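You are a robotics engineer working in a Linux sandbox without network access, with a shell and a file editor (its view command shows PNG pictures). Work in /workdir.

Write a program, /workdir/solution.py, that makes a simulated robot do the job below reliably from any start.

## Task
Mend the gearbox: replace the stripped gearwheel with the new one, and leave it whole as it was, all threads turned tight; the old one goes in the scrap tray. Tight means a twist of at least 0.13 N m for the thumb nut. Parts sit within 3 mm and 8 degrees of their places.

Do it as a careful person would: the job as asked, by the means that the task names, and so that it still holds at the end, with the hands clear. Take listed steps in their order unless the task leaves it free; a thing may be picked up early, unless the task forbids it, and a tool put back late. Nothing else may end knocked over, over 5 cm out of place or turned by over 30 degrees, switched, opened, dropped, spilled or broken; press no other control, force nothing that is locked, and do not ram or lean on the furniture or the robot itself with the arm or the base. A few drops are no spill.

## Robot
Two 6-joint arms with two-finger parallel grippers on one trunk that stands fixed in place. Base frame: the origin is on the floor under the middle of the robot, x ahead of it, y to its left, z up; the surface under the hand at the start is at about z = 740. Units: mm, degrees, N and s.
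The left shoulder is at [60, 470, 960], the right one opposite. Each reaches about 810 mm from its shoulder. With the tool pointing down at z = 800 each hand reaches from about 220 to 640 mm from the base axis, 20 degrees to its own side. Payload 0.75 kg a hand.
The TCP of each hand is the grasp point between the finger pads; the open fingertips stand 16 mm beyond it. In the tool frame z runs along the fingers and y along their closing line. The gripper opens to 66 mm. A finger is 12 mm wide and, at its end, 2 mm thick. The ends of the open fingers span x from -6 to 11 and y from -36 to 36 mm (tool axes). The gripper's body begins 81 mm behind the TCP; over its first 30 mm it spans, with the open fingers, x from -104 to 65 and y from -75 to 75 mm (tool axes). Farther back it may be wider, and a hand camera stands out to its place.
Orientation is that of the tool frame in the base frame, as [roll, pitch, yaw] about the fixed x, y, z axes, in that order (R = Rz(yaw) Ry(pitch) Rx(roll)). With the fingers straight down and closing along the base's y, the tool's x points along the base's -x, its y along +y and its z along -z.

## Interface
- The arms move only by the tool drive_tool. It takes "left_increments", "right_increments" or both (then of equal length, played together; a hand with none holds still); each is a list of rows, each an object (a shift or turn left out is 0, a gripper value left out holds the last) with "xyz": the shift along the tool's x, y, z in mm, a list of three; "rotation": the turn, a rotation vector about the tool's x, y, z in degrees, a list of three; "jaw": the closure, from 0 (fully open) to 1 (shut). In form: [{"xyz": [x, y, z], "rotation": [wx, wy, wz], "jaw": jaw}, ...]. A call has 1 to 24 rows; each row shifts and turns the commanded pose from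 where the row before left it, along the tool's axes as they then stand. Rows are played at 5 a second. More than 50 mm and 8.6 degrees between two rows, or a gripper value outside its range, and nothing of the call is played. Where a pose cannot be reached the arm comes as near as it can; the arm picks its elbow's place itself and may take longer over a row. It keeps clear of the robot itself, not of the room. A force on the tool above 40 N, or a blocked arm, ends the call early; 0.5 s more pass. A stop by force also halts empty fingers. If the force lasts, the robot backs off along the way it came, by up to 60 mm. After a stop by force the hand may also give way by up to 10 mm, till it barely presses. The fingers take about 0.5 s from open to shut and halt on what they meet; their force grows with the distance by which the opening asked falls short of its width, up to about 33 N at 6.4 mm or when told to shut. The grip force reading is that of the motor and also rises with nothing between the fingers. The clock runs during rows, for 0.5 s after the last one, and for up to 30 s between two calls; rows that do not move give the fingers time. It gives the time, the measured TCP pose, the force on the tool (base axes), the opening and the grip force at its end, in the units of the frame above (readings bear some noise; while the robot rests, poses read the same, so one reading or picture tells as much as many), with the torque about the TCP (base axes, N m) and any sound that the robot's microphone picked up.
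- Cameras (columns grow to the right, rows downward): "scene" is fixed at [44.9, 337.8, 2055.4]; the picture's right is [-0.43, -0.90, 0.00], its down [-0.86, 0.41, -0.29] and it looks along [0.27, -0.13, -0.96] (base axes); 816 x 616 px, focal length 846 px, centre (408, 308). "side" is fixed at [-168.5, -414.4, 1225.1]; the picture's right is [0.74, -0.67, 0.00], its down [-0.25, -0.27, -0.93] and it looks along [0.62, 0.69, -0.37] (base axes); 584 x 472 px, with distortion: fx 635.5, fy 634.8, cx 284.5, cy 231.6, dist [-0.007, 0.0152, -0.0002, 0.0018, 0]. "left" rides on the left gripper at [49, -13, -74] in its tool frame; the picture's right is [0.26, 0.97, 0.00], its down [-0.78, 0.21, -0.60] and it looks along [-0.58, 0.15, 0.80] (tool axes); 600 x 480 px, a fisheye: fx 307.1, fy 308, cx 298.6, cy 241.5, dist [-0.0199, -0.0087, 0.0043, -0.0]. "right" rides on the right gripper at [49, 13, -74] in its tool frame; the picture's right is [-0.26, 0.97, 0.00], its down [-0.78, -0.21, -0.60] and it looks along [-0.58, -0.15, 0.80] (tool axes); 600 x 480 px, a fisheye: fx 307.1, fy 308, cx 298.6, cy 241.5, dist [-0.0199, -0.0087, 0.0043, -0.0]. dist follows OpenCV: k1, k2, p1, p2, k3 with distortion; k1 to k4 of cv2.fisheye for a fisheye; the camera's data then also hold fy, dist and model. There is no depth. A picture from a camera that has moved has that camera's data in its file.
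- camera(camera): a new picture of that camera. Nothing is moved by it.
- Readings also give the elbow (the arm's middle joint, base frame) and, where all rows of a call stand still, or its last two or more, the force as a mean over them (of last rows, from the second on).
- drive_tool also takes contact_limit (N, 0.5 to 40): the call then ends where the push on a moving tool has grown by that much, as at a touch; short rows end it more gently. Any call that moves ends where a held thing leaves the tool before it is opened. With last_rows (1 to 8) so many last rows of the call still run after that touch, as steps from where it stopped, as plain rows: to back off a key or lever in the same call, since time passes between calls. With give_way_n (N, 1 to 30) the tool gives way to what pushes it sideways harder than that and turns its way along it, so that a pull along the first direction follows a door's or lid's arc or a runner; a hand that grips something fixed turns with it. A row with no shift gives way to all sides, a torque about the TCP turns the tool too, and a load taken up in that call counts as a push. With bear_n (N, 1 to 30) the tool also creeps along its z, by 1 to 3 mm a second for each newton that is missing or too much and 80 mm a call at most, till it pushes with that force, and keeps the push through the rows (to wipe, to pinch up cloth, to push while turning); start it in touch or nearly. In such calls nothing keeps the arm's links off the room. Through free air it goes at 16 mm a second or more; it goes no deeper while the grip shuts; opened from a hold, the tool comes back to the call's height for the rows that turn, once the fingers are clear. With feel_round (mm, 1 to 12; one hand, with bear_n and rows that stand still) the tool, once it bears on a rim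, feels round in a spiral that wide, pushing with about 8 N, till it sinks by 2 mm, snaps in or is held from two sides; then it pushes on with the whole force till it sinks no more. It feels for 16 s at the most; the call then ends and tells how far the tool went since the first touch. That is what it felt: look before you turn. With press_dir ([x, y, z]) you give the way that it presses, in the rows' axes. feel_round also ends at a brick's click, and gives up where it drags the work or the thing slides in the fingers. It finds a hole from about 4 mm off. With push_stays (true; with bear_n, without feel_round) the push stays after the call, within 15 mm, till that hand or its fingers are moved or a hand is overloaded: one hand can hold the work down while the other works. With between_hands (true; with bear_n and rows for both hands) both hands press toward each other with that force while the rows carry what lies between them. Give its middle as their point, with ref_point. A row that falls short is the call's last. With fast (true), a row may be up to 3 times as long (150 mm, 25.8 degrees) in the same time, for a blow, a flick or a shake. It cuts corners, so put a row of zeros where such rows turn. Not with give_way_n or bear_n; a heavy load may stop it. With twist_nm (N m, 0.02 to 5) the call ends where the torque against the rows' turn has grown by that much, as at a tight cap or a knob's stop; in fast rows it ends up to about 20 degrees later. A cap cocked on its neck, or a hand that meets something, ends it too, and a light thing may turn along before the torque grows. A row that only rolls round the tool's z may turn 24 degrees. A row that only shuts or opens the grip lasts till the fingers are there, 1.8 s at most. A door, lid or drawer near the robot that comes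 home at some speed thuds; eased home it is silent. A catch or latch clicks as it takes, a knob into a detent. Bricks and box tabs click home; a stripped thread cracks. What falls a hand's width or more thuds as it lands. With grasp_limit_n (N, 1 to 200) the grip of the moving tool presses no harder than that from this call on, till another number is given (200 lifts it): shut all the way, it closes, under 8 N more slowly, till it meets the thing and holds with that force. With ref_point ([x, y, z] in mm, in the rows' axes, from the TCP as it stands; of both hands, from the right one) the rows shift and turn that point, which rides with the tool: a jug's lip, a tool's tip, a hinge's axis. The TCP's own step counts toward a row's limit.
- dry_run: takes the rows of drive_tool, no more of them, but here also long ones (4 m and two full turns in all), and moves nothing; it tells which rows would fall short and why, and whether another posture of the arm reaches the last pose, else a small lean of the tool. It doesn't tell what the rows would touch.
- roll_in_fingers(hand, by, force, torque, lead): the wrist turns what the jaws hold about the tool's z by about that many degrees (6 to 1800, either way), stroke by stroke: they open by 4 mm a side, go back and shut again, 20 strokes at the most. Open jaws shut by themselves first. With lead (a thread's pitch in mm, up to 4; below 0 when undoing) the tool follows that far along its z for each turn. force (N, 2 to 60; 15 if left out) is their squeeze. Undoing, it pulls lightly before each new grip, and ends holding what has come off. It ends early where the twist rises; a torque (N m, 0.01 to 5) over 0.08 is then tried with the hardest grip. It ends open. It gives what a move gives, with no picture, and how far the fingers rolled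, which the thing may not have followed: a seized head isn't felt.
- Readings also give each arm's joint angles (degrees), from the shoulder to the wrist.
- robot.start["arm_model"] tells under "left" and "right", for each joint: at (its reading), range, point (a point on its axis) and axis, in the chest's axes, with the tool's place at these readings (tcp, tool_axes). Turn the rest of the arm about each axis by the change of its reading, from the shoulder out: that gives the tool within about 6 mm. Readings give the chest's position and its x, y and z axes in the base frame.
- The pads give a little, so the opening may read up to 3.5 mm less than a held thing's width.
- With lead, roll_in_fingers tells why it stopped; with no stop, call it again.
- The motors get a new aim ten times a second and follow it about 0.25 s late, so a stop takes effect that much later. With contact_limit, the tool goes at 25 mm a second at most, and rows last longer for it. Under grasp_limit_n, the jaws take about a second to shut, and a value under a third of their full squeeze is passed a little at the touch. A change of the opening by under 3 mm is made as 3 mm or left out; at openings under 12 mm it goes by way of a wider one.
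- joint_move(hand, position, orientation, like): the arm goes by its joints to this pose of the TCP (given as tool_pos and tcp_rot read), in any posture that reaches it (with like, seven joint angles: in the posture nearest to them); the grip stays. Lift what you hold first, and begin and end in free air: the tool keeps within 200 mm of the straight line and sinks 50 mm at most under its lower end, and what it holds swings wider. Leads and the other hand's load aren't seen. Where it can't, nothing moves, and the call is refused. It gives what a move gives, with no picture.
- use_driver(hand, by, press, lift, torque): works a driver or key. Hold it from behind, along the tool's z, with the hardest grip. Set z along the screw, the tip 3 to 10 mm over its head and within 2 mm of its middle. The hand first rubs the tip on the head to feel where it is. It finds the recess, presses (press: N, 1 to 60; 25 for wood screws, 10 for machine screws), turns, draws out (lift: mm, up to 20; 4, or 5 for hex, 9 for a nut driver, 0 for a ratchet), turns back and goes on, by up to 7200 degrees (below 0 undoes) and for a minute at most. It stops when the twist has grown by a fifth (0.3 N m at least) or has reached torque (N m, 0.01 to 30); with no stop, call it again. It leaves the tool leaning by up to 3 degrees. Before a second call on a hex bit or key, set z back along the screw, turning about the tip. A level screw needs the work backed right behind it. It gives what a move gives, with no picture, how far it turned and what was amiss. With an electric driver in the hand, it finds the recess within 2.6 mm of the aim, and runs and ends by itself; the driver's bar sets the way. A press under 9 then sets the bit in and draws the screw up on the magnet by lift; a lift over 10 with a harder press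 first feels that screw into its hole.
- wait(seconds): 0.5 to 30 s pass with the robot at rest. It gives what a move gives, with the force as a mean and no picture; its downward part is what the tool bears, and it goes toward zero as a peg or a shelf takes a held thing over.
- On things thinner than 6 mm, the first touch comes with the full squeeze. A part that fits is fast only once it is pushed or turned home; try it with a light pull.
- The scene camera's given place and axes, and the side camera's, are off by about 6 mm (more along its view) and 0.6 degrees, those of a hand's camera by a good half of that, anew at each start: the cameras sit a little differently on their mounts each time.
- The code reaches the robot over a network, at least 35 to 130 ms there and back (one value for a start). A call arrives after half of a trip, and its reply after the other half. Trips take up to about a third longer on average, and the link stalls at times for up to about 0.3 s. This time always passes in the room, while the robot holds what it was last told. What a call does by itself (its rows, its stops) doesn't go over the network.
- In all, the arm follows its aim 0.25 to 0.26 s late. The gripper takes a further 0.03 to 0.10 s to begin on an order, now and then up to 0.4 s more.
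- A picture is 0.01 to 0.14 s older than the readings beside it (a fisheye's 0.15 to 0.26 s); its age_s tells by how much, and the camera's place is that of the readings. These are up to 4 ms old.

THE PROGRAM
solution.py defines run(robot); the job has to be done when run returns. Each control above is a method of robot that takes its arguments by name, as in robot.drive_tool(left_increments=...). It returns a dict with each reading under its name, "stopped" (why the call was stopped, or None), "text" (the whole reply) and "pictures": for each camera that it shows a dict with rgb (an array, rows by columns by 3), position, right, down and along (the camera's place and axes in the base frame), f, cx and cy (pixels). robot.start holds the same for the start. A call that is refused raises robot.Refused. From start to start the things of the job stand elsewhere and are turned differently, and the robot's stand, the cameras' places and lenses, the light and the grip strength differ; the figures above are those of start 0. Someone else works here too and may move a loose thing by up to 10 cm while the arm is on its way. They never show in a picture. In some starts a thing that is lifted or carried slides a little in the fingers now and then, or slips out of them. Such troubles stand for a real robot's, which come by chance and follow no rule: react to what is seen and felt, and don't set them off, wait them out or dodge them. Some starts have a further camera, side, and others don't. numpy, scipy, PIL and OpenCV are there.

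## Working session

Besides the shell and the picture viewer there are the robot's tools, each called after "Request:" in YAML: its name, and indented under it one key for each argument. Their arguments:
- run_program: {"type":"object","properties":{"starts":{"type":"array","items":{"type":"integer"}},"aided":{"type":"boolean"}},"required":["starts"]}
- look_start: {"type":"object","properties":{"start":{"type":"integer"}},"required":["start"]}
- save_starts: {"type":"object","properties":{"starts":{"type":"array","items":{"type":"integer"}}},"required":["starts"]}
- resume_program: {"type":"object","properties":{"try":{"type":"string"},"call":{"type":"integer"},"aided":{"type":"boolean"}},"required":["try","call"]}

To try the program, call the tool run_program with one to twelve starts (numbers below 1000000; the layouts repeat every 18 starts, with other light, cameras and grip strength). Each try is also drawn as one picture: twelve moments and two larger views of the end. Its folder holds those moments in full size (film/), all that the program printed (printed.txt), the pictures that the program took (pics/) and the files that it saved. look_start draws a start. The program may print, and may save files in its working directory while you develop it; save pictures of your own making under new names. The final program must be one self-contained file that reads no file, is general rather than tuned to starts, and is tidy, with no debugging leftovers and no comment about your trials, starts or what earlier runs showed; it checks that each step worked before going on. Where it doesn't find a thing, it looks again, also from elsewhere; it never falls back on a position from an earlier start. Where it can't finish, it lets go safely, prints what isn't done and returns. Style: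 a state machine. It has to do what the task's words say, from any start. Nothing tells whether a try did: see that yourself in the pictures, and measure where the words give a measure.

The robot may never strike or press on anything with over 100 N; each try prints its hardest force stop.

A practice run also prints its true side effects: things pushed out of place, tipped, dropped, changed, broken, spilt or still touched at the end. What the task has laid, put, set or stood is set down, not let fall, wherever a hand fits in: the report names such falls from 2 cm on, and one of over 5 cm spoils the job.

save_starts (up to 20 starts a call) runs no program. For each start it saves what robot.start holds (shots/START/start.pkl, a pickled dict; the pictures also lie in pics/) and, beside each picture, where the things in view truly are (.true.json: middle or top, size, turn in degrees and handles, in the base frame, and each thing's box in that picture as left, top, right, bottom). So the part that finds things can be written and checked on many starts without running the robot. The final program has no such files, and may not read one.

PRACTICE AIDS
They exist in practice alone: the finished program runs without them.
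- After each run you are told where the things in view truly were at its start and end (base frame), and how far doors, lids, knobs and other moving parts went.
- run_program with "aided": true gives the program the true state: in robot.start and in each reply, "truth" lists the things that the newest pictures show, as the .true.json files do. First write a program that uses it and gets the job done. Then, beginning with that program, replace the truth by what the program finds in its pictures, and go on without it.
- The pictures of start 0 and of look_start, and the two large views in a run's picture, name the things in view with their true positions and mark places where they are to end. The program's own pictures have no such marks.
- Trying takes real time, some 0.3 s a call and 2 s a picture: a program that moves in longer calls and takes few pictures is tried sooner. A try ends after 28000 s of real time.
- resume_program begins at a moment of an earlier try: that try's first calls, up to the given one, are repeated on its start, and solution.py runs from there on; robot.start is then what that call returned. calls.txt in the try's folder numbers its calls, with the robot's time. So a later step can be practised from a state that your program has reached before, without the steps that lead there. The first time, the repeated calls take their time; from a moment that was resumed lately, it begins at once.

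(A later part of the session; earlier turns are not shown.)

Request:
run_program:
  starts: [91,92,93,94,95,96,97,98,99,100,101,102]
  aided: true

```text
start 91: the program ran to its end; ended at 1040 s after 695 calls; force stops 0; side effects: none; picture: runs/048_start91/film.png
truly, at the start (base frame, mm): gearbox bed middle [343.0, 23.0, 799.0], turned -62.0 degrees; idler gear middle [335.0, 38.0, 809.0], turned -62.0 degrees; gearwheel middle [495.0, 170.0, 753.0], turned -170.0 degrees; bearing bar middle [343.0, 23.0, 831.0], turned -62.0 degrees; thumb nut middle [314.0, 78.0, 843.0], turned -62.0 degrees; thumb nut middle [372.0, -32.0, 843.0], turned -62.0 degrees; stripped gearwheel middle [351.0, 8.0, 817.0], turned -62.0 degrees; scrap top [419.0, -137.0, 753.0], turned -113.0 degrees; scrap tray middle [419.0, -137.0, 760.0], turned -113.0 degrees; gearbox work board middle [389.0, 4.0, 744.0], turned -78.0 degrees; gearbox leaflet middle [719.0, -9.0, 873.0], turned -91.0 degrees
truly, at the end (base frame, mm): gearbox bed middle [345.0, 28.0, 799.0], turned -62.0 degrees; idler gear middle [337.0, 43.0, 809.0], turned -62.0 degrees; gearwheel middle [353.0, 13.0, 817.0], turned -58.0 degrees; bearing bar middle [344.0, 28.0, 831.0], turned -62.0 degrees; thumb nut middle [315.0, 83.0, 843.0], turned -131.0 degrees; thumb nut middle [374.0, -26.0, 843.0], turned -112.0 degrees; stripped gearwheel middle [421.0, -135.0, 761.0], turned -127.0 degrees; scrap top [420.0, -136.0, 753.0], turned -113.0 degrees; gearbox work board middle [389.0, 4.0, 744.0], turned -78.0 degrees; scrap tray middle [420.0, -136.0, 760.0], turned -113.0 degrees; blue club t-shirt middle [514.0, -465.0, 775.0], its own corners (two of the hem, then the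 upper outer ends) [[539.0, -524.0, 741.0], [491.0, -474.0, 741.0], [525.0, -359.0, 741.0], [553.0, -440.0, 741.0]], the middle of its top edge [536.0, -449.0, 817.0], 17% lying open; gearbox leaflet middle [719.0, -9.0, 873.0], turned -91.0 degrees
While fitting the new gearwheel: the new gearwheel is not where it was.
The gearbox is mended, its nuts tightened to 0.23 and 0.24 N m; the stripped gearwheel is in the scrap tray.

start 92: the program ran to its end; ended at 1011 s after 692 calls; force stops 0; side effects: none; picture: runs/048_start92/film.png
truly, at the start (base frame, mm): gearbox bed middle [351.0, 24.0, 799.0], turned -75.0 degrees; idler gear middle [346.0, 41.0, 809.0], turned -75.0 degrees; gearwheel middle [490.0, 142.0, 757.0], turned -158.0 degrees; bearing bar middle [351.0, 24.0, 831.0], turned -75.0 degrees; thumb nut middle [334.0, 84.0, 843.0], turned -75.0 degrees; thumb nut middle [367.0, -35.0, 843.0], turned -75.0 degrees; stripped gearwheel middle [355.0, 8.0, 817.0], turned -75.0 degrees; scrap top [417.0, -156.0, 753.0], turned -91.0 degrees; scrap tray middle [417.0, -156.0, 760.0], turned -91.0 degrees; gearbox work board middle [381.0, 13.0, 744.0], turned -91.0 degrees; gearbox leaflet middle [665.0, 92.0, 873.0], turned -95.0 degrees; blue club t-shirt middle [464.0, -465.0, 775.0], its own corners (two of the hem, then the upper outer ends) [[489.0, -525.0, 741.0], [441.0, -474.0, 741.0], [475.0, -359.0, 741.0], [503.0, -440.0, 741.0]], the middle of its top edge [486.0, -449.0, 817.0], 17% lying open
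truly, at the end (base frame, mm): gearbox bed middle [350.0, 28.0, 799.0], turned -74.0 degrees; idler gear middle [345.0, 44.0, 809.0], turned -74.0 degrees; gearwheel middle [355.0, 12.0, 817.0], turned -132.0 degrees; bearing bar middle [350.0, 28.0, 831.0], turned -74.0 degrees; thumb nut middle [333.0, 88.0, 843.0], turned -124.0 degrees; thumb nut middle [367.0, -31.0, 843.0], turned 74.0 degrees; stripped gearwheel middle [416.0, -155.0, 761.0], turned -110.0 degrees; scrap top [417.0, -156.0, 753.0], turned -91.0 degrees; gearbox work board middle [381.0, 13.0, 744.0], turned -91.0 degrees; scrap tray middle [417.0, -156.0, 760.0], turned -91.0 degrees; blue club t-shirt middle [464.0, -465.0, 775.0], its own corners (two of the hem, then the upper outer ends) [[489.0, -525.0, 741.0], [441.0, -474.0, 741.0], [475.0, -359.0, 741.0], [503.0, -440.0, 741.0]], the middle of its top edge [486.0, -449.0, 817.0], 17% lying open; gearbox leaflet middle [665.0, 92.0, 873.0], turned -95.0 degrees
The gearbox is mended, its nuts tightened to 0.23 and 0.25 N m; the stripped gearwheel is in the scrap tray.

start 93: the program ran to its end; ended at 984 s after 675 calls; force stops 0; side effects: none; picture: runs/048_start93/film.png
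truly, at the start (base frame, mm): gearbox bed middle [337.0, 58.0, 799.0], turned -82.0 degrees; idler gear middle [335.0, 75.0, 809.0], turned -82.0 degrees; gearwheel middle [460.0, 145.0, 757.0], turned 149.0 degrees; bearing bar middle [337.0, 58.0, 831.0], turned -82.0 degrees; thumb nut middle [329.0, 120.0, 843.0], turned -82.0 degrees; thumb nut middle [346.0, -3.0, 843.0], turned -82.0 degrees; stripped gearwheel middle [340.0, 42.0, 817.0], turned -82.0 degrees; scrap top [417.0, -159.0, 753.0], turned 156.0 degrees; scrap tray middle [417.0, -159.0, 760.0], turned 156.0 degrees; gearbox work board middle [391.0, -10.0, 744.0], turned -82.0 degrees; gearbox leaflet middle [702.0, 39.0, 873.0], turned -95.0 degrees; blue club t-shirt middle [464.0, -465.0, 775.0], its own corners (two of the hem, then the upper outer ends) [[488.0, -525.0, 741.0], [441.0, -474.0, 741.0], [475.0, -359.0, 741.0], [503.0, -440.0, 741.0]], the middle of its top edge [486.0, -449.0, 817.0], 17% lying open
truly, at the end (base frame, mm): gearbox bed middle [335.0, 62.0, 799.0], turned -82.0 degrees; idler gear middle [333.0, 79.0, 809.0], turned -82.0 degrees; gearwheel middle [337.0, 45.0, 817.0], turned 161.0 degrees; bearing bar middle [335.0, 62.0, 831.0], turned -82.0 degrees; thumb nut middle [327.0, 124.0, 843.0], turned -164.0 degrees; thumb nut middle [344.0, 1.0, 843.0], turned -159.0 degrees; stripped gearwheel middle [414.0, -160.0, 761.0], turned -119.0 degrees; scrap top [417.0, -159.0, 753.0], turned 156.0 degrees; gearbox work board middle [392.0, -10.0, 744.0], turned -82.0 degrees; scrap tray middle [417.0, -159.0, 760.0], turned 156.0 degrees; blue club t-shirt middle [464.0, -465.0, 775.0], its own corners (two of the hem, then the upper outer ends) [[488.0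, -525.0, 741.0], [441.0, -474.0, 741.0], [475.0, -359.0, 741.0], [503.0, -440.0, 741.0]], the middle of its top edge [486.0, -449.0, 817.0], 17% lying open; gearbox leaflet middle [702.0, 39.0, 873.0], turned -95.0 degrees
While screwing the thumb nuts tight: the right thumb nut is not where it was.
The gearbox is mended, its nuts tightened to 0.22 and 0.22 N m; the stripped gearwheel is in the scrap tray.

start 94: the program ran to its end; ended at 1088 s after 726 calls; force stops 0; side effects: none; picture: runs/048_start94/film.png
truly, at the start (base frame, mm): gearbox bed middle [390.0, 69.0, 799.0], turned -71.0 degrees; idler gear middle [385.0, 85.0, 809.0], turned -71.0 degrees; gearwheel middle [512.0, 254.0, 757.0], turned -129.0 degrees; bearing bar middle [390.0, 69.0, 831.0], turned -71.0 degrees; thumb nut middle [371.0, 128.0, 843.0], turned -71.0 degrees; thumb nut middle [410.0, 10.0, 843.0], turned -71.0 degrees; stripped gearwheel middle [396.0, 53.0, 817.0], turned -71.0 degrees; scrap top [479.0, -106.0, 753.0], turned -83.0 degrees; gearbox work board middle [419.0, 56.0, 744.0], turned -83.0 degrees; scrap tray middle [479.0, -106.0, 760.0], turned -83.0 degrees
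truly, at the end (base frame, mm): gearbox bed middle [389.0, 71.0, 799.0], turned -70.0 degrees; idler gear middle [384.0, 87.0, 809.0], turned -71.0 degrees; gearwheel middle [395.0, 55.0, 817.0], turned -106.0 degrees; bearing bar middle [389.0, 71.0, 831.0], turned -70.0 degrees; thumb nut middle [369.0, 129.0, 843.0], turned -90.0 degrees; thumb nut middle [410.0, 13.0, 843.0], turned -120.0 degrees; stripped gearwheel middle [479.0, -106.0, 761.0], turned -126.0 degrees; scrap top [480.0, -106.0, 753.0], turned -83.0 degrees; gearbox work board middle [419.0, 55.0, 744.0], turned -83.0 degrees; scrap tray middle [480.0, -106.0, 760.0], turned -83.0 degrees; blue club t-shirt middle [564.0, -465.0, 775.0], its own corners (two of the hem, then the upper outer ends) [[588.0, -525.0, 741.0], [541.0, -474.0, 741.0], [575.0, -359.0, 741.0], [603.0, -440.0, 741.0]], the middle of its top edge [586.0, -449.0, 817.0], 17% lying open; gearbox leaflet middle [769.0, 40.0, 873.0], turned -72.0 degrees
The gearbox is mended, its nuts tightened to 0.21 and 0.21 N m; the stripped gearwheel is in the scrap tray.

start 95: the program ran to its end; ended at 1219 s after 557 calls; force stops 0; side effects: none; picture: runs/048_start95/film.png
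truly, at the start (base frame, mm): gearbox bed middle [422.0, 57.0, 799.0], turned -128.0 degrees; idler gear middle [433.0, 71.0, 809.0], turned -128.0 degrees; gearwheel middle [489.0, 255.0, 757.0], turned -156.0 degrees; bearing bar middle [422.0, 57.0, 831.0], turned -128.0 degrees; thumb nut middle [460.0, 107.0, 843.0], turned -128.0 degrees; thumb nut middle [385.0, 8.0, 843.0], turned -128.0 degrees; stripped gearwheel middle [412.0, 44.0, 817.0], turned -128.0 degrees; scrap top [472.0, -118.0, 753.0], turned -108.0 degrees; gearbox work board middle [402.0, 26.0, 744.0], turned -90.0 degrees; scrap tray middle [472.0, -118.0, 760.0], turned -108.0 degrees; gearbox leaflet middle [653.0, 168.0, 873.0], turned -90.0 degrees
truly, at the end (base frame, mm): gearbox bed middle [411.0, 70.0, 799.0], turned -130.0 degrees; idler gear middle [422.0, 83.0, 809.0], turned -130.0 degrees; gearwheel middle [514.0, -42.0, 773.0], turned -76.0 degrees; bearing bar middle [370.0, 416.0, 745.0], turned -9.0 degrees; thumb nut middle [419.0, 307.0, 747.0], turned -160.0 degrees; thumb nut middle [311.0, 311.0, 747.0], turned -122.0 degrees; stripped gearwheel middle [469.0, -117.0, 761.0], turned -175.0 degrees; scrap top [471.0, -121.0, 753.0], turned -108.0 degrees; blue club t-shirt middle [464.0, -465.0, 775.0], its own corners (two of the hem, then the upper outer ends) [[488.0, -525.0, 741.0], [441.0, -474.0, 741.0], [475.0, -359.0, 741.0], [503.0, -440.0, 741.0]], the middle of its top edge [486.0, -449.0, 817.0], 17% lying open; gearbox work board middle [402.0, 26.0, 744.0], turned -90.0 degrees; gearbox leaflet middle [684.0, 169.0, 873.0], turned -97.0 degrees; tape measure middle [650.0, 554.0, 773.0], turned -115.0 degrees
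!! 260 stopped in row 11 (left hand): the held thing left the tool; the commanded pose is now the []
While fitting the new gearwheel: the left arm was stopped: stopped in row 11 (left hand): the held thing left the tool; the commanded pose is now the measured one.
While fitting the new gearwheel: the fingers have missed the new gearwheel.
While fitting the new gearwheel: the fingers have missed the new gearwheel.
!! 334 stopped in row 2 (left hand): the held thing left the tool; the commanded pose is now the  []
While fitting the new gearwheel: the left arm was stopped: stopped in row 2 (left hand): the held thing left the tool; the commanded pose is now the measured one.
While fitting the new gearwheel: the new gearwheel cannot be found.
While fitting the new gearwheel: the new gearwheel cannot be found.
While fitting the new gearwheel: it is not clear how the new gearwheel lies.
While fitting the new gearwheel: the new gearwheel cannot be found.
Not done: fitting the new gearwheel; fitting the bearing bar; screwing the thumb nuts tight; checking the mended gearbox; putting the gearbox back.

start 96: the program ran to its end; ended at 1122 s after 715 calls; force stops 0; side effects: none; picture: runs/048_start96/film.png
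truly, at the start (base frame, mm): gearbox bed middle [466.0, 35.0, 799.0], turned -96.0 degrees; idler gear middle [467.0, 52.0, 809.0], turned -96.0 degrees; gearwheel middle [356.0, 112.0, 757.0], turned -20.0 degrees; bearing bar middle [466.0, 35.0, 831.0], turned -96.0 degrees; thumb nut middle [472.0, 97.0, 843.0], turned -96.0 degrees; thumb nut middle [459.0, -26.0, 843.0], turned -96.0 degrees; stripped gearwheel middle [464.0, 18.0, 817.0], turned -96.0 degrees; scrap top [442.0, -119.0, 753.0], turned -114.0 degrees; gearbox work board middle [426.0, 32.0, 744.0], turned -98.0 degrees; scrap tray middle [442.0, -119.0, 760.0], turned -114.0 degrees
truly, at the end (base frame, mm): gearbox bed middle [462.0, 39.0, 799.0], turned -97.0 degrees; idler gear middle [465.0, 56.0, 809.0], turned -98.0 degrees; gearwheel middle [460.0, 22.0, 817.0], turned -36.0 degrees; bearing bar middle [462.0, 39.0, 831.0], turned -97.0 degrees; thumb nut middle [470.0, 100.0, 843.0], turned 32.0 degrees; thumb nut middle [454.0, -23.0, 843.0], turned 164.0 degrees; stripped gearwheel middle [442.0, -118.0, 761.0], turned -141.0 degrees; scrap top [443.0, -119.0, 753.0], turned -114.0 degrees; gearbox work board middle [427.0, 32.0, 744.0], turned -98.0 degrees; scrap tray middle [443.0, -119.0, 760.0], turned -114.0 degrees; blue club t-shirt middle [564.0, -465.0, 775.0], its own corners (two of the hem, then the upper outer ends) [[588.0, -525.0, 741.0], [541.0, -474.0, 741.0], [575.0, -359.0, 741.0], [603.0, -440.0, 741.0]], the middle of its top edge [586.0, -449.0, 817.0], 17% lying open; gearbox leaflet middle [781.0, 115.0, 873.0], turned -99.0 degrees
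The gearbox is mended, its nuts tightened to 0.26 and 0.22 N m; the stripped gearwheel is in the scrap tray.

start 97: the program ran to its end; ended at 980 s after 672 calls; force stops 0; side effects: none; picture: runs/048_start97/film.png
truly, at the start (base frame, mm): gearbox bed middle [347.0, 99.0, 799.0], turned -55.0 degrees; idler gear middle [337.0, 113.0, 809.0], turned -55.0 degrees; gearwheel middle [501.0, 230.0, 757.0], turned -21.0 degrees; bearing bar middle [347.0, 99.0, 831.0], turned -55.0 degrees; thumb nut middle [311.0, 149.0, 843.0], turned -55.0 degrees; thumb nut middle [383.0, 48.0, 843.0], turned -55.0 degrees; stripped gearwheel middle [357.0, 85.0, 817.0], turned -55.0 degrees; scrap top [341.0, -84.0, 753.0], turned 92.0 degrees; scrap tray middle [341.0, -84.0, 760.0], turned 92.0 degrees; gearbox work board middle [352.0, 70.0, 744.0], turned -101.0 degrees; gearbox leaflet middle [695.0, 15.0, 873.0], turned -96.0 degrees
truly, at the end (base frame, mm): gearbox bed middle [340.0, 108.0, 799.0], turned -57.0 degrees; idler gear middle [330.0, 122.0, 809.0], turned -57.0 degrees; gearwheel middle [349.0, 94.0, 817.0], turned 27.0 degrees; bearing bar middle [340.0, 108.0, 831.0], turned -57.0 degrees; thumb nut middle [306.0, 160.0, 843.0], turned -114.0 degrees; thumb nut middle [373.0, 56.0, 843.0], turned 45.0 degrees; stripped gearwheel middle [335.0, -71.0, 761.0], turned -66.0 degrees; scrap top [340.0, -84.0, 753.0], turned 92.0 degrees; gearbox work board middle [352.0, 71.0, 744.0], turned -101.0 degrees; scrap tray middle [340.0, -84.0, 760.0], turned 92.0 degrees; blue club t-shirt middle [464.0, -465.0, 775.0], its own corners (two of the hem, then the upper outer ends) [[489.0, -525.0, 741.0], [441.0, -474.0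, 741.0], [475.0, -359.0, 741.0], [503.0, -440.0, 741.0]], the middle of its top edge [486.0, -449.0, 817.0], 17% lying open; gearbox leaflet middle [695.0, 15.0, 873.0], turned -96.0 degrees
The gearbox is mended, its nuts tightened to 0.23 and 0.22 N m; the stripped gearwheel is in the scrap tray.

start 98: the program ran to its end; ended at 1050 s after 704 calls; force stops 0; side effects: none; picture: runs/048_start98/film.png
truly, at the start (base frame, mm): gearbox bed middle [427.0, 67.0, 799.0], turned -89.0 degrees; idler gear middle [427.0, 84.0, 809.0], turned -89.0 degrees; gearwheel middle [412.0, 219.0, 757.0], turned -49.0 degrees; bearing bar middle [427.0, 67.0, 831.0], turned -89.0 degrees; thumb nut middle [426.0, 129.0, 843.0], turned -89.0 degrees; thumb nut middle [429.0, 5.0, 843.0], turned -89.0 degrees; stripped gearwheel middle [428.0, 50.0, 817.0], turned -89.0 degrees; scrap top [472.0, -92.0, 753.0], turned 166.0 degrees; scrap tray middle [472.0, -92.0, 760.0], turned 166.0 degrees; gearbox work board middle [430.0, 41.0, 744.0], turned -92.0 degrees; blue club t-shirt middle [514.0, -415.0, 775.0], its own corners (two of the hem, then the upper outer ends) [[539.0, -474.0, 741.0], [491.0, -424.0, 741.0], [525.0, -309.0, 741.0], [553.0, -390.0, 741.0]], the middle of its top edge [536.0, -399.0, 817.0], 17% lying open
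truly, at the end (base frame, mm): gearbox bed middle [426.0, 68.0, 799.0], turned -88.0 degrees; idler gear middle [426.0, 85.0, 809.0], turned -89.0 degrees; gearwheel middle [426.0, 51.0, 817.0], turned 123.0 degrees; bearing bar middle [426.0, 68.0, 831.0], turned -88.0 degrees; thumb nut middle [424.0, 130.0, 843.0], turned 146.0 degrees; thumb nut middle [428.0, 6.0, 843.0], turned -140.0 degrees; stripped gearwheel middle [474.0, -95.0, 761.0], turned -138.0 degrees; scrap top [472.0, -93.0, 753.0], turned 166.0 degrees; gearbox work board middle [430.0, 40.0, 744.0], turned -93.0 degrees; scrap tray middle [472.0, -93.0, 760.0], turned 166.0 degrees; gearbox leaflet middle [722.0, 85.0, 873.0], turned -83.0 degrees; blue club t-shirt middle [514.0, -415.0, 775.0], its own corners (two of the hem, then the upper outer ends) [[539.0, -474.0, 741.0], [491.0, -424.0, 741.0], [525.0, -309.0, 741.0], [553.0, -390.0, 741.0]], the middle of its top edge [536.0, -399.0, 817.0], 17% lying open
The gearbox is mended, its nuts tightened to 0.24 and 0.22 N m; the stripped gearwheel is in the scrap tray.

start 99: the program ran to its end; ended at 1024 s after 717 calls; force stops 0; side effects: none; picture: runs/048_start99/film.png
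truly, at the start (base frame, mm): gearbox bed middle [402.0, 69.0, 799.0], turned -81.0 degrees; idler gear middle [400.0, 86.0, 809.0], turned -81.0 degrees; gearwheel middle [550.0, 230.0, 757.0], turned 35.0 degrees; bearing bar middle [402.0, 69.0, 831.0], turned -81.0 degrees; thumb nut middle [393.0, 130.0, 843.0], turned -81.0 degrees; thumb nut middle [411.0, 8.0, 843.0], turned -81.0 degrees; stripped gearwheel middle [405.0, 52.0, 817.0], turned -81.0 degrees; scrap top [457.0, -85.0, 753.0], turned -96.0 degrees; scrap tray middle [457.0, -85.0, 760.0], turned -96.0 degrees; gearbox work board middle [434.0, 86.0, 744.0], turned -96.0 degrees; gearbox leaflet middle [724.0, 116.0, 873.0], turned -82.0 degrees; blue club t-shirt middle [514.0, -415.0, 775.0], its own corners (two of the hem, then the upper outer ends) [[538.0, -475.0, 741.0], [491.0, -424.0, 741.0], [525.0, -309.0, 741.0], [553.0, -390.0, 741.0]], the middle of its top edge [536.0, -399.0, 817.0], 17% lying open
truly, at the end (base frame, mm): gearbox bed middle [400.0, 70.0, 799.0], turned -81.0 degrees; idler gear middle [397.0, 87.0, 809.0], turned -81.0 degrees; gearwheel middle [403.0, 53.0, 817.0], turned 57.0 degrees; bearing bar middle [400.0, 70.0, 831.0], turned -80.0 degrees; thumb nut middle [390.0, 131.0, 843.0], turned -66.0 degrees; thumb nut middle [410.0, 9.0, 843.0], turned 112.0 degrees; stripped gearwheel middle [457.0, -87.0, 761.0], turned -114.0 degrees; scrap top [457.0, -85.0, 753.0], turned -96.0 degrees; gearbox work board middle [434.0, 86.0, 744.0], turned -96.0 degrees; scrap tray middle [457.0, -85.0, 760.0], turned -96.0 degrees; blue club t-shirt middle [514.0, -415.0, 775.0], its own corners (two of the hem, then the upper outer ends) [[538.0, -475.0, 741.0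], [491.0, -424.0, 741.0], [525.0, -309.0, 741.0], [553.0, -390.0, 741.0]], the middle of its top edge [536.0, -399.0, 817.0], 17% lying open; gearbox leaflet middle [724.0, 116.0, 873.0], turned -82.0 degrees
The gearbox is mended, its nuts tightened to 0.23 and 0.26 N m; the stripped gearwheel is in the scrap tray.

start 100: the program ran to its end; ended at 1087 s after 734 calls; force stops 0; side effects: none; picture: runs/048_start100/film.png
truly, at the start (base frame, mm): gearbox bed middle [412.0, 81.0, 799.0], turned -68.0 degrees; idler gear middle [406.0, 96.0, 809.0], turned -68.0 degrees; gearwheel middle [543.0, 60.0, 757.0], turned -173.0 degrees; bearing bar middle [412.0, 81.0, 831.0], turned -68.0 degrees; thumb nut middle [389.0, 138.0, 843.0], turned -68.0 degrees; thumb nut middle [435.0, 23.0, 843.0], turned -68.0 degrees; stripped gearwheel middle [419.0, 65.0, 817.0], turned -68.0 degrees; scrap top [448.0, -94.0, 753.0], turned 33.0 degrees; scrap tray middle [448.0, -94.0, 760.0], turned 33.0 degrees; gearbox work board middle [431.0, 48.0, 744.0], turned -95.0 degrees; blue club t-shirt middle [514.0, -415.0, 775.0], its own corners (two of the hem, then the upper outer ends) [[539.0, -474.0, 741.0], [491.0, -424.0, 741.0], [525.0, -309.0, 741.0], [553.0, -390.0, 741.0]], the middle of its top edge [536.0, -399.0, 817.0], 17% lying open
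truly, at the end (base frame, mm): gearbox bed middle [408.0, 84.0, 799.0], turned -68.0 degrees; idler gear middle [401.0, 100.0, 809.0], turned -68.0 degrees; gearwheel middle [414.0, 69.0, 817.0], turned -169.0 degrees; bearing bar middle [408.0, 85.0, 831.0], turned -68.0 degrees; thumb nut middle [384.0, 142.0, 843.0], turned -152.0 degrees; thumb nut middle [431.0, 27.0, 843.0], turned -118.0 degrees; stripped gearwheel middle [449.0, -97.0, 761.0], turned -113.0 degrees; scrap top [449.0, -94.0, 753.0], turned 33.0 degrees; gearbox work board middle [432.0, 47.0, 744.0], turned -95.0 degrees; scrap tray middle [449.0, -94.0, 760.0], turned 33.0 degrees; blue club t-shirt middle [514.0, -415.0, 775.0], its own corners (two of the hem, then the upper outer ends) [[539.0, -474.0, 741.0], [491.0, -424.0, 741.0], [525.0, -309.0, 741.0], [553.0, -390.0, 741.0]], the middle of its top edge [536.0, -399.0, 817.0], 17% lying open; gearbox leaflet middle [765.0, 44.0, 873.0], turned -86.0 degrees
The gearbox is mended, its nuts tightened to 0.23 and 0.25 N m; the stripped gearwheel is in the scrap tray.

start 101: the program ran to its end; ended at 1077 s after 714 calls; force stops 0; side effects: none; picture: runs/048_start101/film.png
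truly, at the start (base frame, mm): gearbox bed middle [406.0, 74.0, 799.0], turned -104.0 degrees; idler gear middle [411.0, 91.0, 809.0], turned -104.0 degrees; gearwheel middle [510.0, 122.0, 757.0], turned -79.0 degrees; bearing bar middle [406.0, 74.0, 831.0], turned -104.0 degrees; thumb nut middle [422.0, 134.0, 843.0], turned -104.0 degrees; thumb nut middle [391.0, 14.0, 843.0], turned -104.0 degrees; stripped gearwheel middle [402.0, 58.0, 817.0], turned -104.0 degrees; scrap top [459.0, -110.0, 753.0], turned -93.0 degrees; gearbox work board middle [428.0, 59.0, 744.0], turned -93.0 degrees; scrap tray middle [459.0, -110.0, 760.0], turned -93.0 degrees
truly, at the end (base frame, mm): gearbox bed middle [401.0, 78.0, 799.0], turned -105.0 degrees; idler gear middle [405.0, 94.0, 809.0], turned -105.0 degrees; gearwheel middle [396.0, 61.0, 817.0], turned -82.0 degrees; bearing bar middle [401.0, 78.0, 831.0], turned -105.0 degrees; thumb nut middle [417.0, 138.0, 843.0], turned 101.0 degrees; thumb nut middle [385.0, 18.0, 843.0], turned -156.0 degrees; stripped gearwheel middle [459.0, -111.0, 761.0], turned -132.0 degrees; scrap top [460.0, -111.0, 753.0], turned -93.0 degrees; gearbox work board middle [428.0, 59.0, 744.0], turned -93.0 degrees; scrap tray middle [460.0, -111.0, 760.0], turned -93.0 degrees; blue club t-shirt middle [514.0, -415.0, 775.0], its own corners (two of the hem, then the upper outer ends) [[539.0, -474.0, 741.0], [491.0, -424.0, 741.0], [525.0, -309.0, 741.0], [553.0, -390.0, 741.0]], the middle of its top edge [536.0, -399.0, 817.0], 17% lying open; gearbox leaflet middle [763.0, 60.0, 873.0], turned -95.0 degrees
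The gearbox is mended, its nuts tightened to 0.24 and 0.21 N m; the stripped gearwheel is in the scrap tray.

start 102: the program ran to its end; ended at 1073 s after 726 calls; force stops 0; side effects: none; picture: runs/048_start102/film.png
truly, at the start (base frame, mm): gearbox bed middle [384.0, 77.0, 799.0], turned -83.0 degrees; idler gear middle [382.0, 94.0, 809.0], turned -83.0 degrees; gearwheel middle [411.0, 267.0, 757.0], turned 91.0 degrees; bearing bar middle [384.0, 77.0, 831.0], turned -83.0 degrees; thumb nut middle [377.0, 139.0, 843.0], turned -83.0 degrees; thumb nut middle [392.0, 15.0, 843.0], turned -83.0 degrees; stripped gearwheel middle [386.0, 60.0, 817.0], turned -83.0 degrees; scrap top [398.0, -131.0, 753.0], turned -100.0 degrees; scrap tray middle [398.0, -131.0, 760.0], turned -100.0 degrees; gearbox work board middle [389.0, 42.0, 744.0], turned -100.0 degrees; gearbox leaflet middle [671.0, 192.0, 873.0], turned -90.0 degrees; blue club t-shirt middle [464.0, -415.0, 775.0], its own corners (two of the hem, then the upper outer ends) [[488.0, -475.0, 741.0], [441.0, -424.0, 741.0], [475.0, -309.0, 741.0], [503.0, -390.0, 741.0]], the middle of its top edge [486.0, -399.0, 817.0], 17% lying open
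truly, at the end (base frame, mm): gearbox bed middle [381.0, 79.0, 799.0], turned -84.0 degrees; idler gear middle [379.0, 96.0, 809.0], turned -84.0 degrees; gearwheel middle [383.0, 62.0, 817.0], turned 41.0 degrees; bearing bar middle [381.0, 79.0, 831.0], turned -84.0 degrees; thumb nut middle [374.0, 140.0, 843.0], turned -134.0 degrees; thumb nut middle [388.0, 17.0, 843.0], turned -115.0 degrees; stripped gearwheel middle [399.0, -132.0, 761.0], turned -102.0 degrees; scrap top [399.0, -132.0, 753.0], turned -100.0 degrees; gearbox work board middle [390.0, 40.0, 744.0], turned -100.0 degrees; scrap tray middle [399.0, -132.0, 760.0], turned -100.0 degrees; blue club t-shirt middle [464.0, -415.0, 775.0], its own corners (two of the hem, then the upper outer ends) [[488.0, -475.0, 741.0], [441.0, -424.0, 741.0], [475.0, -309.0, 741.0], [503.0, -390.0, 741.0]], the middle of its top edge [486.0, -399.0, 817.0], 17% lying open; gearbox leaflet middle [671.0, 192.0, 873.0], turned -90.0 degrees
The gearbox is mended, its nuts tightened to 0.24 and 0.22 N m; the stripped gearwheel is in the scrap tray.
```

```bash
cd /workdir/runs; grep -h VERIFY 048_*/log.txt | cut -c1-330; echo; sed -n '/== FIT_GEAR/,$p' 048_start95/log.txt | grep -v "^      fix\|^   score" | cut -c1-330 | head -120
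```

```text
VERIFY left thumb nut 1 0.23 0.00/0.00:0 0.11/0.19:0 0.16/0.22:-1 0.23/0.30:-1 0.14/0.16:-1 0.20/0.24:-2 0.20/0.27:-2 0.07/0.09:-2 0.17/0.21:-2 0.13/0.21:-2 0.27/0.27:-3
VERIFY right thumb nut -1 0.25 0.00/0.00:0 0.08/0.20:0 0.12/0.20:1 0.14/0.17:1 0.12/0.21:1 0.10/0.14:1 0.09/0.13:2 0.16/0.23:2 0.15/0.19:3 0.14/0.17:5 0.14/0.18:8 0.09/0.17:12 0.05/0.10:14 0.06/0.10:17 0.08/0.13:19 0.05/0.10:22 0.02/0.02:26 0.03/0.03:28 0.02/0.05:33 0.00/0.08:36 0.00/0.04:39 0.02/0.06:42 0.01/0.02:45 -0.05/0.03:
VERIFY left thumb nut 1 0.24 0.00/0.00:0 0.14/0.24:0 0.20/0.20:-1 0.17/0.20:-1 0.12/0.15:-1 0.11/0.19:-1 0.11/0.18:-1 0.06/0.07:-1 0.17/0.27:-2 0.19/0.28:-2 0.23/0.25:-3 0.25/0.32:-5 0.28/0.38:-6
VERIFY right thumb nut -1 0.21 0.00/0.00:-1 0.14/0.18:-1 0.19/0.28:0 0.18/0.23:1 0.16/0.21:3 0.13/0.24:5 0.16/0.18:6 0.11/0.19:8 0.10/0.17:9 0.06/0.12:12 0.09/0.12:15 0.06/0.13:18 0.05/0.06:23 0.05/0.08:26 0.02/0.05:29 0.01/0.10:32 0.02/0.04:35 0.04/0.01:38 0.02/0.00:41 0.03/0.01:44 0.01/0.05:48 0.04/0.04:50 0.00/0.06:54 0.03/0.
VERIFY left thumb nut 1 0.24 0.00/0.00:0 0.14/0.20:0 0.18/0.26:-1 0.25/0.33:-2 0.19/0.30:-3 0.27/0.35:-3 0.22/0.25:-4 0.12/0.21:-4 0.18/0.23:-4 0.22/0.24:-5 0.09/0.16:-5 0.10/0.21:-5 0.06/0.09:-5
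VERIFY right thumb nut -1 0.22 0.00/0.00:0 0.13/0.15:0 0.13/0.16:0 0.08/0.14:1 0.02/0.12:1 0.03/0.12:1 0.06/0.15:1 0.09/0.14:1 0.07/0.16:1 0.14/0.20:2 0.13/0.19:4 0.10/0.17:7 0.13/0.11:10 0.10/0.15:13 0.05/0.09:16 0.01/0.09:19 0.07/0.11:22 0.05/0.07:25 0.02/0.05:28 0.02/0.05:32 0.01/0.02:35 0.02/0.04:38 0.04/0.06:41 -0.04/0.01:4
VERIFY left thumb nut 1 0.23 0.00/0.00:1 0.11/0.21:0 0.18/0.21:0 0.17/0.24:-2 0.16/0.26:-3 0.20/0.30:-4 0.27/0.34:-5
VERIFY right thumb nut -1 0.24 0.00/0.00:0 0.08/0.14:1 0.12/0.18:2 0.15/0.22:3 0.11/0.17:5 0.12/0.19:6 0.12/0.16:8 0.10/0.19:9 0.08/0.13:11 0.08/0.12:14 0.07/0.09:16 0.03/0.07:19 0.07/0.07:22 -0.00/0.06:27 0.03/0.06:29 -0.03/0.02:33 -0.02/0.04:36 0.03/0.07:38 -0.01/0.04:42 0.01/0.06:45 -0.01/0.02:48 0.00/0.03:51 0.00/0.02:54 -0.
VERIFY left thumb nut 1 0.23 0.00/0.00:0 0.15/0.16:0 0.21/0.23:-1 0.20/0.22:-2 0.27/0.31:-3 0.20/0.27:-4 0.20/0.29:-5 0.21/0.26:-5 0.17/0.24:-5 0.17/0.25:-6 0.07/0.13:-6 0.10/0.11:-6 0.07/0.11:-6
VERIFY right thumb nut -1 0.25 0.00/0.00:0 0.11/0.16:0 0.12/0.22:0 0.04/0.12:0 0.11/0.16:0 0.08/0.13:1 0.12/0.14:1 0.05/0.11:1 0.01/0.07:1 0.13/0.13:1 0.07/0.14:1 0.18/0.26:2 0.15/0.16:4 0.16/0.17:7 0.15/0.17:10 0.10/0.17:13 0.05/0.12:16 0.11/0.11:19 0.05/0.10:22 0.05/0.06:25 0.03/0.09:29 0.03/0.03:32 0.02/0.07:36 0.03/0.02:39 0
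VERIFY left thumb nut 1 0.22 0.00/0.00:0 0.06/0.13:0 0.08/0.09:0 0.11/0.14:0 0.07/0.12:0 0.16/0.18:0 0.18/0.30:-1 0.18/0.25:-1 0.18/0.27:-2 0.20/0.28:-4 0.24/0.34:-6 0.20/0.35:-7 0.23/0.22:-7
VERIFY right thumb nut -1 0.22 0.00/0.00:0 0.11/0.17:0 0.11/0.18:1 0.06/0.15:1 0.11/0.09:1 0.06/0.11:1 0.11/0.15:2 0.10/0.15:2 0.11/0.19:2 0.11/0.22:4 0.10/0.19:7 0.10/0.15:10 0.09/0.15:13 0.07/0.14:16 0.05/0.09:19 0.03/0.07:22 0.03/0.13:25 0.02/0.10:28 0.05/0.09:30 -0.02/0.01:34 -0.02/0.12:37 -0.02/0.04:40 -0.02/0.03:43 0.02/0.
VERIFY left thumb nut 1 0.21 0.00/0.00:0 0.12/0.12:0 0.17/0.29:0 0.11/0.17:0 0.09/0.17:-1 0.07/0.11:-1 0.11/0.20:-1 0.10/0.19:-1 0.09/0.14:-1 0.13/0.19:-1 0.18/0.24:-2 0.23/0.28:-3 0.26/0.29:-4
VERIFY right thumb nut -1 0.21 0.00/0.00:0 0.12/0.20:0 0.13/0.20:0 0.17/0.22:0 0.19/0.24:1 0.13/0.15:1 0.11/0.22:2 0.13/0.18:2 0.13/0.17:2 0.10/0.14:2 0.13/0.23:3 0.16/0.17:6 0.09/0.20:9 0.10/0.14:13 0.07/0.10:16 0.08/0.10:19 0.01/0.11:23 0.05/0.09:25 0.06/0.05:28 0.00/0.06:32 0.02/0.02:35 0.00/0.05:38 -0.02/0.04:41 0.02/0.03:43
VERIFY trouble the left thumb nut is not on its stud
VERIFY trouble the gearbox is not where it was
VERIFY left thumb nut 1 0.26 0.00/0.00:0 0.13/0.13:0 0.22/0.35:-1 0.24/0.35:-2 0.26/0.35:-3 0.23/0.37:-4 0.21/0.32:-4 0.30/0.40:-5
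VERIFY trouble the fingers have missed the right thumb nut
VERIFY left thumb nut 1 0.23 0.00/0.00:0 0.01/0.09:0 0.15/0.22:0 0.13/0.18:0 0.15/0.23:0 0.19/0.29:-1 0.23/0.31:-1 0.15/0.21:-1 0.22/0.32:-2 0.24/0.37:-2 0.21/0.30:-3 0.17/0.29:-3 0.20/0.23:-3
VERIFY right thumb nut -1 0.22 0.00/0.00:0 0.08/0.12:0 0.20/0.26:0 0.19/0.22:1 0.17/0.26:1 0.13/0.21:1 0.11/0.17:2 0.13/0.21:2 0.12/0.13:2 0.08/0.14:2 0.11/0.14:2 0.14/0.24:3 0.14/0.25:3 0.15/0.19:6 0.15/0.19:9 0.11/0.12:12 0.07/0.07:15 0.06/0.10:18 0.08/0.13:21 0.04/0.05:24 0.05/0.04:27 0.00/0.04:31 0.03/0.06:33 0.03/0.04:36 0.
VERIFY left thumb nut 1 0.24 0.00/0.00:0 0.11/0.13:0 0.09/0.14:0 0.05/0.12:0 0.04/0.05:0 0.02/0.06:0 0.05/0.09:0 0.03/0.08:0 0.11/0.15:0 0.16/0.25:0 0.18/0.28:-1 0.15/0.21:-1 0.14/0.16:-1
VERIFY right thumb nut -1 0.22 0.00/0.00:0 0.13/0.16:0 0.14/0.20:1 0.12/0.14:1 0.11/0.19:3 0.11/0.21:5 0.11/0.17:6 0.06/0.15:9 0.08/0.15:10 0.04/0.11:12 0.05/0.09:15 0.06/0.08:19 0.03/0.11:22 0.04/0.06:25 0.02/0.07:28 -0.03/0.01:31 0.00/0.03:34 -0.02/0.02:39 0.02/0.00:42 -0.00/0.03:45 -0.01/0.07:48 0.01/0.02:51 -0.00/0.06:55 0.0
VERIFY left thumb nut 1 0.23 0.00/0.00:0 0.09/0.10:0 0.10/0.13:0 0.07/0.14:0 0.12/0.16:0 0.16/0.20:0 0.20/0.27:0 0.19/0.23:-1 0.16/0.21:-1 0.14/0.20:-1 0.09/0.21:-2 0.09/0.18:-2 0.11/0.15:-1
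VERIFY right thumb nut -1 0.26 0.00/0.00:0 0.08/0.12:0 0.10/0.17:1 0.07/0.18:1 0.14/0.18:1 0.15/0.22:1 0.15/0.28:3 0.12/0.21:4 0.15/0.23:5 0.12/0.20:8 0.08/0.09:11 0.06/0.15:14 0.05/0.09:17 0.09/0.10:20 0.01/0.06:23 0.00/0.08:26 0.01/0.06:30 0.01/0.03:33 -0.02/0.05:37 -0.01/0.05:39 -0.01/0.01:43 -0.05/0.02:46 -0.02/0.01:49 -0.02

== FIT_GEAR call 243 clock 434.60
   spot new gearwheel 0.80 [ 1.15  0.35  2.4  -0.14 -0.17 -0.  ]
   spot left thumb nut 0.84 [  2.23   1.71  -1.27   0.03   0.07 -85.42]
   spot right thumb nut 0.84 [111.06  -2.39  -1.26   0.04   0.06 -87.82]
   grasp cost 7.52
   closer 0.77 [-1.16 -0.11 -1.85  0.12  0.    0.  ]
   closer 0.76 [-0.12 -0.36 -0.08  0.17 -0.28  0.01]
   grasp new gearwheel -176.41 0 [ 0.28 -0.37  0.92 -0.12 -0.09 -0.07]
   held 0.66 chg [-0.16 -1.01 -0.01  0.63  0.25 -0.01] at [ 0.98 -0.22 18.22] 48.00
   held 0.63 chg [ 0.15 -0.15 -0.26  0.09  0.26  0.  ] at [ 1.13 -0.37 17.96] 48.00
  !! 260 467.80 stopped in row 11 (left hand): the held thing left the tool; the commanded pose is now the measured one []
TROUBLE the left arm was stopped: stopped in row 11 (left hand): the held thing left the tool; the commanded pose is now the measured one
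== RECOVER call 261 clock 468.60
  TRUE [('gearbox bed', [411.0, 70.0, 799.0], -130.0, 0), ('gearwheel', [498.0, -51.0, 768.0], -97.0, 29), ('bearing bar', [370.0, 416.0, 745.0], -9.0, 0), ('thumb nut', [419.0, 307.0, 747.0], -160.0, 0), ('thumb nut', [311.0, 311.0, 747.0], -122.0, 0), ('stripped gearwheel', [469.0, -113.0, 761.0], -175.0, 0), ('scrap tray', [4
   LOST new gearwheel [397.58  56.82 881.66]
   find box 0.83
   height new gearwheel -3.50 0.15
== FIT_GEAR call 268 clock 476.60
   fallen new gearwheel [(0.93, array([488., -50., 767.]), 30), (0.93, array([488., -50., 767.]), 30), (0.72, array([490., -45., 776.]), 150)]
   fallen new gearwheel [(0.83, array([491., -51., 764.]), 30), (0.83, array([491., -51., 764.]), 30), (0.83, array([491., -51., 764.]), 30)]
   grasp cost 132.15
   closer 0.68 [ 2.14  0.29 -1.34  0.67 -0.39  0.06]
   closer 0.72 [ 0.27 -1.35 -1.53 -0.1  -1.38  0.73]
   grasp new gearwheel 248.11 30 [-4.56 10.83 17.81 -3.77 -5.12  3.02]
TROUBLE the fingers have missed the new gearwheel
== RECOVER call 287 clock 518.90
  TRUE [('gearbox bed', [411.0, 70.0, 799.0], -130.0, 0), ('gearwheel', [495.0, -47.0, 757.0], -109.0, 0), ('bearing bar', [370.0, 416.0, 745.0], -9.0, 0), ('thumb nut', [419.0, 307.0, 747.0], -160.0, 0), ('thumb nut', [311.0, 311.0, 747.0], -122.0, 0), ('stripped gearwheel', [469.0, -113.0, 761.0], -175.0, 0), ('scrap tray', [4
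== FIT_GEAR call 293 clock 525.50
   fallen new gearwheel [(1.13, array([492., -43., 751.]), 1), (1.13, array([492., -43., 751.]), 1), (1.13, array([492., -43., 751.]), 1)]
   fallen new gearwheel [(1.0, array([491., -44., 750.]), 1), (1.0, array([491., -43., 750.]), 1), (1.0, array([491., -43., 750.]), 1)]
   grasp cost 71.79
   closer 0.76 [ 1.93 -0.07 -0.26  0.23  0.15  0.  ]
   closer 0.68 [-1.13 -0.51 -1.02 -0.41  0.29  0.01]
   grasp new gearwheel -79.97 30 [ 9.26 -4.57  8.95 -2.36 -2.03  1.86]
TROUBLE the fingers have missed the new gearwheel
== RECOVER call 312 clock 566.20
  TRUE [('gearbox bed', [411.0, 70.0, 799.0], -130.0, 0), ('gearwheel', [502.0, -41.0, 757.0], -110.0, 0), ('bearing bar', [370.0, 416.0, 745.0], -9.0, 0), ('thumb nut', [419.0, 307.0, 747.0], -160.0, 0), ('thumb nut', [311.0, 311.0, 747.0], -122.0, 0), ('stripped gearwheel', [469.0, -117.0, 761.0], -175.0, 0), ('scrap tray', [4
== FIT_GEAR call 318 clock 572.60
   spot new gearwheel 0.78 [12.42  2.53  3.45  0.01 -0.39 -0.31]
   grasp cost 71.01
   closer 0.78 [ 1.76 -0.02 -4.14 -0.03  0.44  0.01]
   closer 0.68 [-0.72 -0.95  0.58  0.01  0.26  0.01]
   grasp new gearwheel -79.01 30 [ 6.26 -2.78 -0.43 -1.26 -1.74  1.17]
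  !! 334 599.20 stopped in row 2 (left hand): the held thing left the tool; the commanded pose is now the measured one []
TROUBLE the left arm was stopped: stopped in row 2 (left hand): the held thing left the tool; the commanded pose is now the measured one
== RECOVER call 335 clock 600.00
  TRUE [('gearbox bed', [411.0, 70.0, 799.0], -130.0, 0), ('gearwheel', [514.0, -43.0, 774.0], -76.0, 89), ('bearing bar', [370.0, 416.0, 745.0], -9.0, 0), ('thumb nut', [419.0, 307.0, 747.0], -160.0, 0), ('thumb nut', [311.0, 311.0, 747.0], -122.0, 0), ('stripped gearwheel', [469.0, -117.0, 761.0], -175.0, 0), ('scrap tray', [4
== FIT_GEAR call 341 clock 606.60
   spot new gearwheel 0.78 [-37.74 -74.64   3.9   -0.08  -1.34  -0.02]
   spot new gearwheel 0.80 [-40.13 -73.24   2.01  -0.03  -0.82  -0.02]
   spot new gearwheel 0.81 [-38.24 -72.84   1.83  -0.06  -1.62  -0.01]
   slanted 0.35 0.54 16.48
   spot new gearwheel 0.54 [205.37  39.96  13.54  -8.29  13.37   0.07]
   spot new gearwheel 0.78 [-37.66 -73.63   2.93  -0.02  -1.67  -0.02]
   spot new gearwheel 0.78 [-42.73 -71.93  -1.57   0.42  -0.88  -0.02]
   slanted 0.30 0.36 14.68
   spot new gearwheel 0.30 [-25.3  -98.77  12.17   0.49  -0.62  -0.02]
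   fallen new gearwheel [(0.49, array([ 480., -129.,  754.]), 50), (0.42, array([414., 102., 844.]), 164), (0.41, array([414., 100., 852.]), 138)]
   fallen new gearwheel [(0.51, array([462.,  78., 757.]), 92), (0.41, array([467.,  73., 751.]), 79)]
   fallen new gearwheel [(0.46, array([ 466., -128.,  764.]), 67), (0.39, array([371.,  25., 847.]), 147), (0.36, array([369.,  24., 852.]), 145)]
   fallen new gearwheel [(0.51, array([402., 100., 812.]), 91), (0.48, array([414., 123., 822.]), 75), (0.48, array([514., 105., 752.]), 115)]
   fallen new gearwheel [(0.43, array([438., 100., 822.]), 111), (0.38, array([437.,  99., 816.]), 121), (0.37, array([559., 186., 778.]), 165)]
   fallen new gearwheel [(0.62, array([603., 323., 759.]), 42), (0.6, array([615., 313., 762.]), 118), (0.59, array([376., 417., 763.]), 98)]
   fallen new gearwheel [(0.51, array([375., 421., 766.]), 80), (0.42, array([359., 410., 758.]), 68), (0.42, array([346., 411., 759.]), 32)]
   fallen new gearwheel [(0.57, array([422., 123., 827.]), 177), (0.5, array([417., 127., 827.]), 2), (0.49, array([415., 130., 815.]), 44)]
   fallen new gearwheel [(0.63, array([468.,  77., 745.]), 98), (0.62, array([317., 419., 776.]), 95), (0.54, array([317., 413., 766.]), 82)]
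   fallen new gearwheel [(0.61, array([438., 137., 814.]), 21), (0.59, array([431., 140., 812.]), 87), (0.52, array([441., 149., 804.]), 95)]
   fallen new gearwheel [(0.52, array([374., 418., 749.]), 89), (0.51, array([406., 417., 770.]), 89), (0.5, array([372., 418., 760.]), 86)]
   fallen new gearwheel [(0.54, array([404., 415., 766.]), 87), (0.51, array([403., 417., 767.]), 89), (0.4, array([380., 419., 757.]), 113)]
   fallen new gearwheel [(0.46, array([555., 355., 752.]), 67), (0.44, array([549., 356., 759.]), 68), (0.42, array([386., 425., 753.]), 38)]
   fallen new gearwheel [(0.56, array([319., 422., 749.]), 86), (0.53, array([308., 432., 760.]), 88), (0.38, array([313., 425., 764.]), 72)]
   fallen new gearwheel []
TROUBLE the new gearwheel cannot be found
== RECOVER call 383 clock 731.20
  TRUE [('gearbox bed', [411.0, 70.0, 799.0], -130.0, 0), ('gearwheel', [514.0, -42.0, 773.0], -76.0, 90), ('bearing bar', [370.0, 416.0, 745.0], -9.0, 0), ('thumb nut', [419.0, 307.0, 747.0], -160.0, 0), ('thumb nut', [311.0, 311.0, 747.0], -122.0, 0), ('stripped gearwheel', [469.0, -117.0, 761.0], -175.0, 0)]
== FIT_GEAR call 388 clock 735.30
   fallen new gearwheel [(0.41, array([ 459., -126.,  755.]), 87), (0.39, array([ 455., -121.,  758.]), 113), (0.37, array([ 460., -119.,  764.]), 114)]
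   fallen new gearwheel [(0.45, array([543., 174., 764.]), 52), (0.45, array([440.,  89., 816.]), 121), (0.41, array([403.,  67., 854.]), 122)]
   fallen new gearwheel [(0.49, array([ 440., -107.,  772.]), 91), (0.42, array([ 484., -137.,  756.]), 114), (0.41, array([ 456., -112.,  775.]), 90)]
   fallen new gearwheel [(0.26, array([389.,  26., 856.]), 161), (0.17, array([395.,  27., 849.]), 27)]
   fallen new gearwheel [(0.46, array([ 478., -138.,  749.]), 87), (0.46, array([ 500., -100.,  751.]), 70), (0.43, array([ 471., -143.,  757.]), 97)]
   fallen new gearwheel [(0.38, array([412., 101., 847.]), 159), (0.34, array([403., 103., 840.]), 39), (0.32, array([403.,  97., 849.]), 69)]
   fallen new gearwheel [(0.52, array([469.,  79., 765.]), 86)]
   fallen new gearwheel [(0.51, array([ 465., -113.,  771.]), 120), (0.48, array([ 467., -128.,  765.]), 66), (0.45, array([ 468., -116.,  769.]), 115)]
   fallen new gearwheel []
   fallen new gearwheel [(0.4, array([439., 100., 820.]), 114), (0.4, array([438.,  93., 817.]), 115), (0.4, array([560., 185., 778.]), 166)]
   fallen new gearwheel [(0.51, array([563., 196., 742.]), 86), (0.41, array([359., 417., 770.]), 95), (0.39, array([565., 200., 748.]), 88)]
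   fallen new gearwheel [(0.61, array([595., 316., 763.]), 20), (0.55, array([373., 422., 763.]), 79), (0.4, array([352., 412., 755.]), 29)]
   fallen new gearwheel [(0.59, array([419., 128., 824.]), 2), (0.55, array([426., 118., 802.]), 4), (0.54, array([417., 131., 795.]), 94)]
   fallen new gearwheel [(0.64, array([471.,  75., 743.]), 98), (0.57, array([319., 425., 765.]), 95), (0.52, array([319., 422., 770.]), 95)]
   fallen new gearwheel [(0.55, array([431., 137., 809.]), 88), (0.54, array([438., 136., 809.]), 71), (0.49, array([431., 119., 809.]), 145)]
   fallen new gearwheel [(0.7, array([404., 414., 763.]), 90), (0.4, array([380., 419., 757.]), 112), (0.38, array([379., 422., 768.]), 127)]
   fallen new gearwheel [(0.57, array([403., 414., 774.]), 90), (0.36, array([378., 424., 775.]), 128), (0.35, array([401., 412., 770.]), 138)]
   fallen new gearwheel [(0.45, array([372., 412., 759.]), 69), (0.39, array([357., 413., 769.]), 67), (0.38, array([350., 422., 762.]), 148)]
   fallen new gearwheel [(0.36, array([317., 442., 764.]), 131), (0.35, array([317., 439., 760.]), 114), (0.35, array([319., 423., 753.]), 76)]
   fallen new gearwheel [(0.64, array([562., 359., 762.]), 104), (0.56, array([562., 356., 760.]), 104), (0.38, array([554., 350., 760.]), 39)]
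TROUBLE the new gearwheel cannot be found
== RECOVER call 430 clock 881.00
  TRUE [('gearbox bed', [411.0, 70.0, 799.0], -130.0, 0), ('gearwheel', [514.0, -42.0, 773.0], -76.0, 90), ('bearing bar', [370.0, 416.0, 745.0], -9.0, 0), ('thumb nut', [419.0, 307.0, 747.0], -160.0, 0), ('thumb nut', [311.0, 311.0, 747.0], -122.0, 0), ('stripped gearwheel', [469.0, -117.0, 761.0], -175.0, 0)]
== FIT_GEAR call 435 clock 887.90
   fallen new gearwheel [(0.42, array([482., -92., 766.]), 139), (0.41, array([ 491., -103.,  751.]), 90)]
   fallen new gearwheel [(0.43, array([402.,  66., 853.]), 120), (0.42, array([541., 175., 770.]), 51), (0.38, array([449.,  96., 814.]), 63)]
   fallen new gearwheel [(0.48, array([ 454., -120.,  764.]), 93), (0.47, array([ 437., -105.,  772.]), 90), (0.39, array([ 458., -122.,  761.]), 88)]
   fallen new gearwheel [(0.55, array([ 481., -121.,  758.]), 54), (0.53, array([ 461., -108.,  781.]), 128), (0.52, array([ 471., -118.,  766.]), 42)]
   fallen new gearwheel [(0.42, array([ 476., -112.,  766.]), 94), (0.4, array([ 493., -109.,  746.]), 60), (0.38, array([ 485., -100.,  760.]), 114)]
   fallen new gearwheel [(0.38, array([409., 100., 861.]), 136), (0.36, array([408.,  99., 856.]), 112), (0.36, array([402.,  89., 851.]), 114)]
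   fallen new gearwheel [(0.51, array([461.,  79., 757.]), 90)]
   fallen new gearwheel [(0.46, array([ 468., -123.,  764.]), 58), (0.38, array([370.,  25., 852.]), 143), (0.37, array([370.,  24., 850.]), 143)]
   fallen new gearwheel [(0.46, array([407., 102., 833.]), 118), (0.44, array([410., 105., 815.]), 84), (0.43, array([416., 106., 819.]), 168)]
   fallen new gearwheel [(0.43, array([437.,  97., 823.]), 118), (0.4, array([439.,  92., 817.]), 114), (0.4, array([441., 100., 811.]), 121)]
   fallen new gearwheel [(0.44, array([547., 320., 744.]), 36), (0.42, array([359., 418., 767.]), 94), (0.35, array([558., 212., 748.]), 110)]
   fallen new gearwheel [(0.53, array([604., 312., 768.]), 161), (0.48, array([374., 420., 774.]), 79), (0.43, array([372., 415., 745.]), 63)]
   fallen new gearwheel [(0.71, array([603., 337., 761.]), 39), (0.59, array([555., 342., 770.]), 117), (0.51, array([413., 133., 803.]), 120)]
   spot left thumb nut 0.89 [-0.8   0.01 -0.29  0.3  -0.04 -0.  ]
   fallen new gearwheel []
   fallen new gearwheel []
   fallen new gearwheel [(0.3, array([610., 337., 769.]), 95)]
   fallen new gearwheel []
TROUBLE it is not clear how the new gearwheel lies
== RECOVER call 478 clock 1035.90
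```

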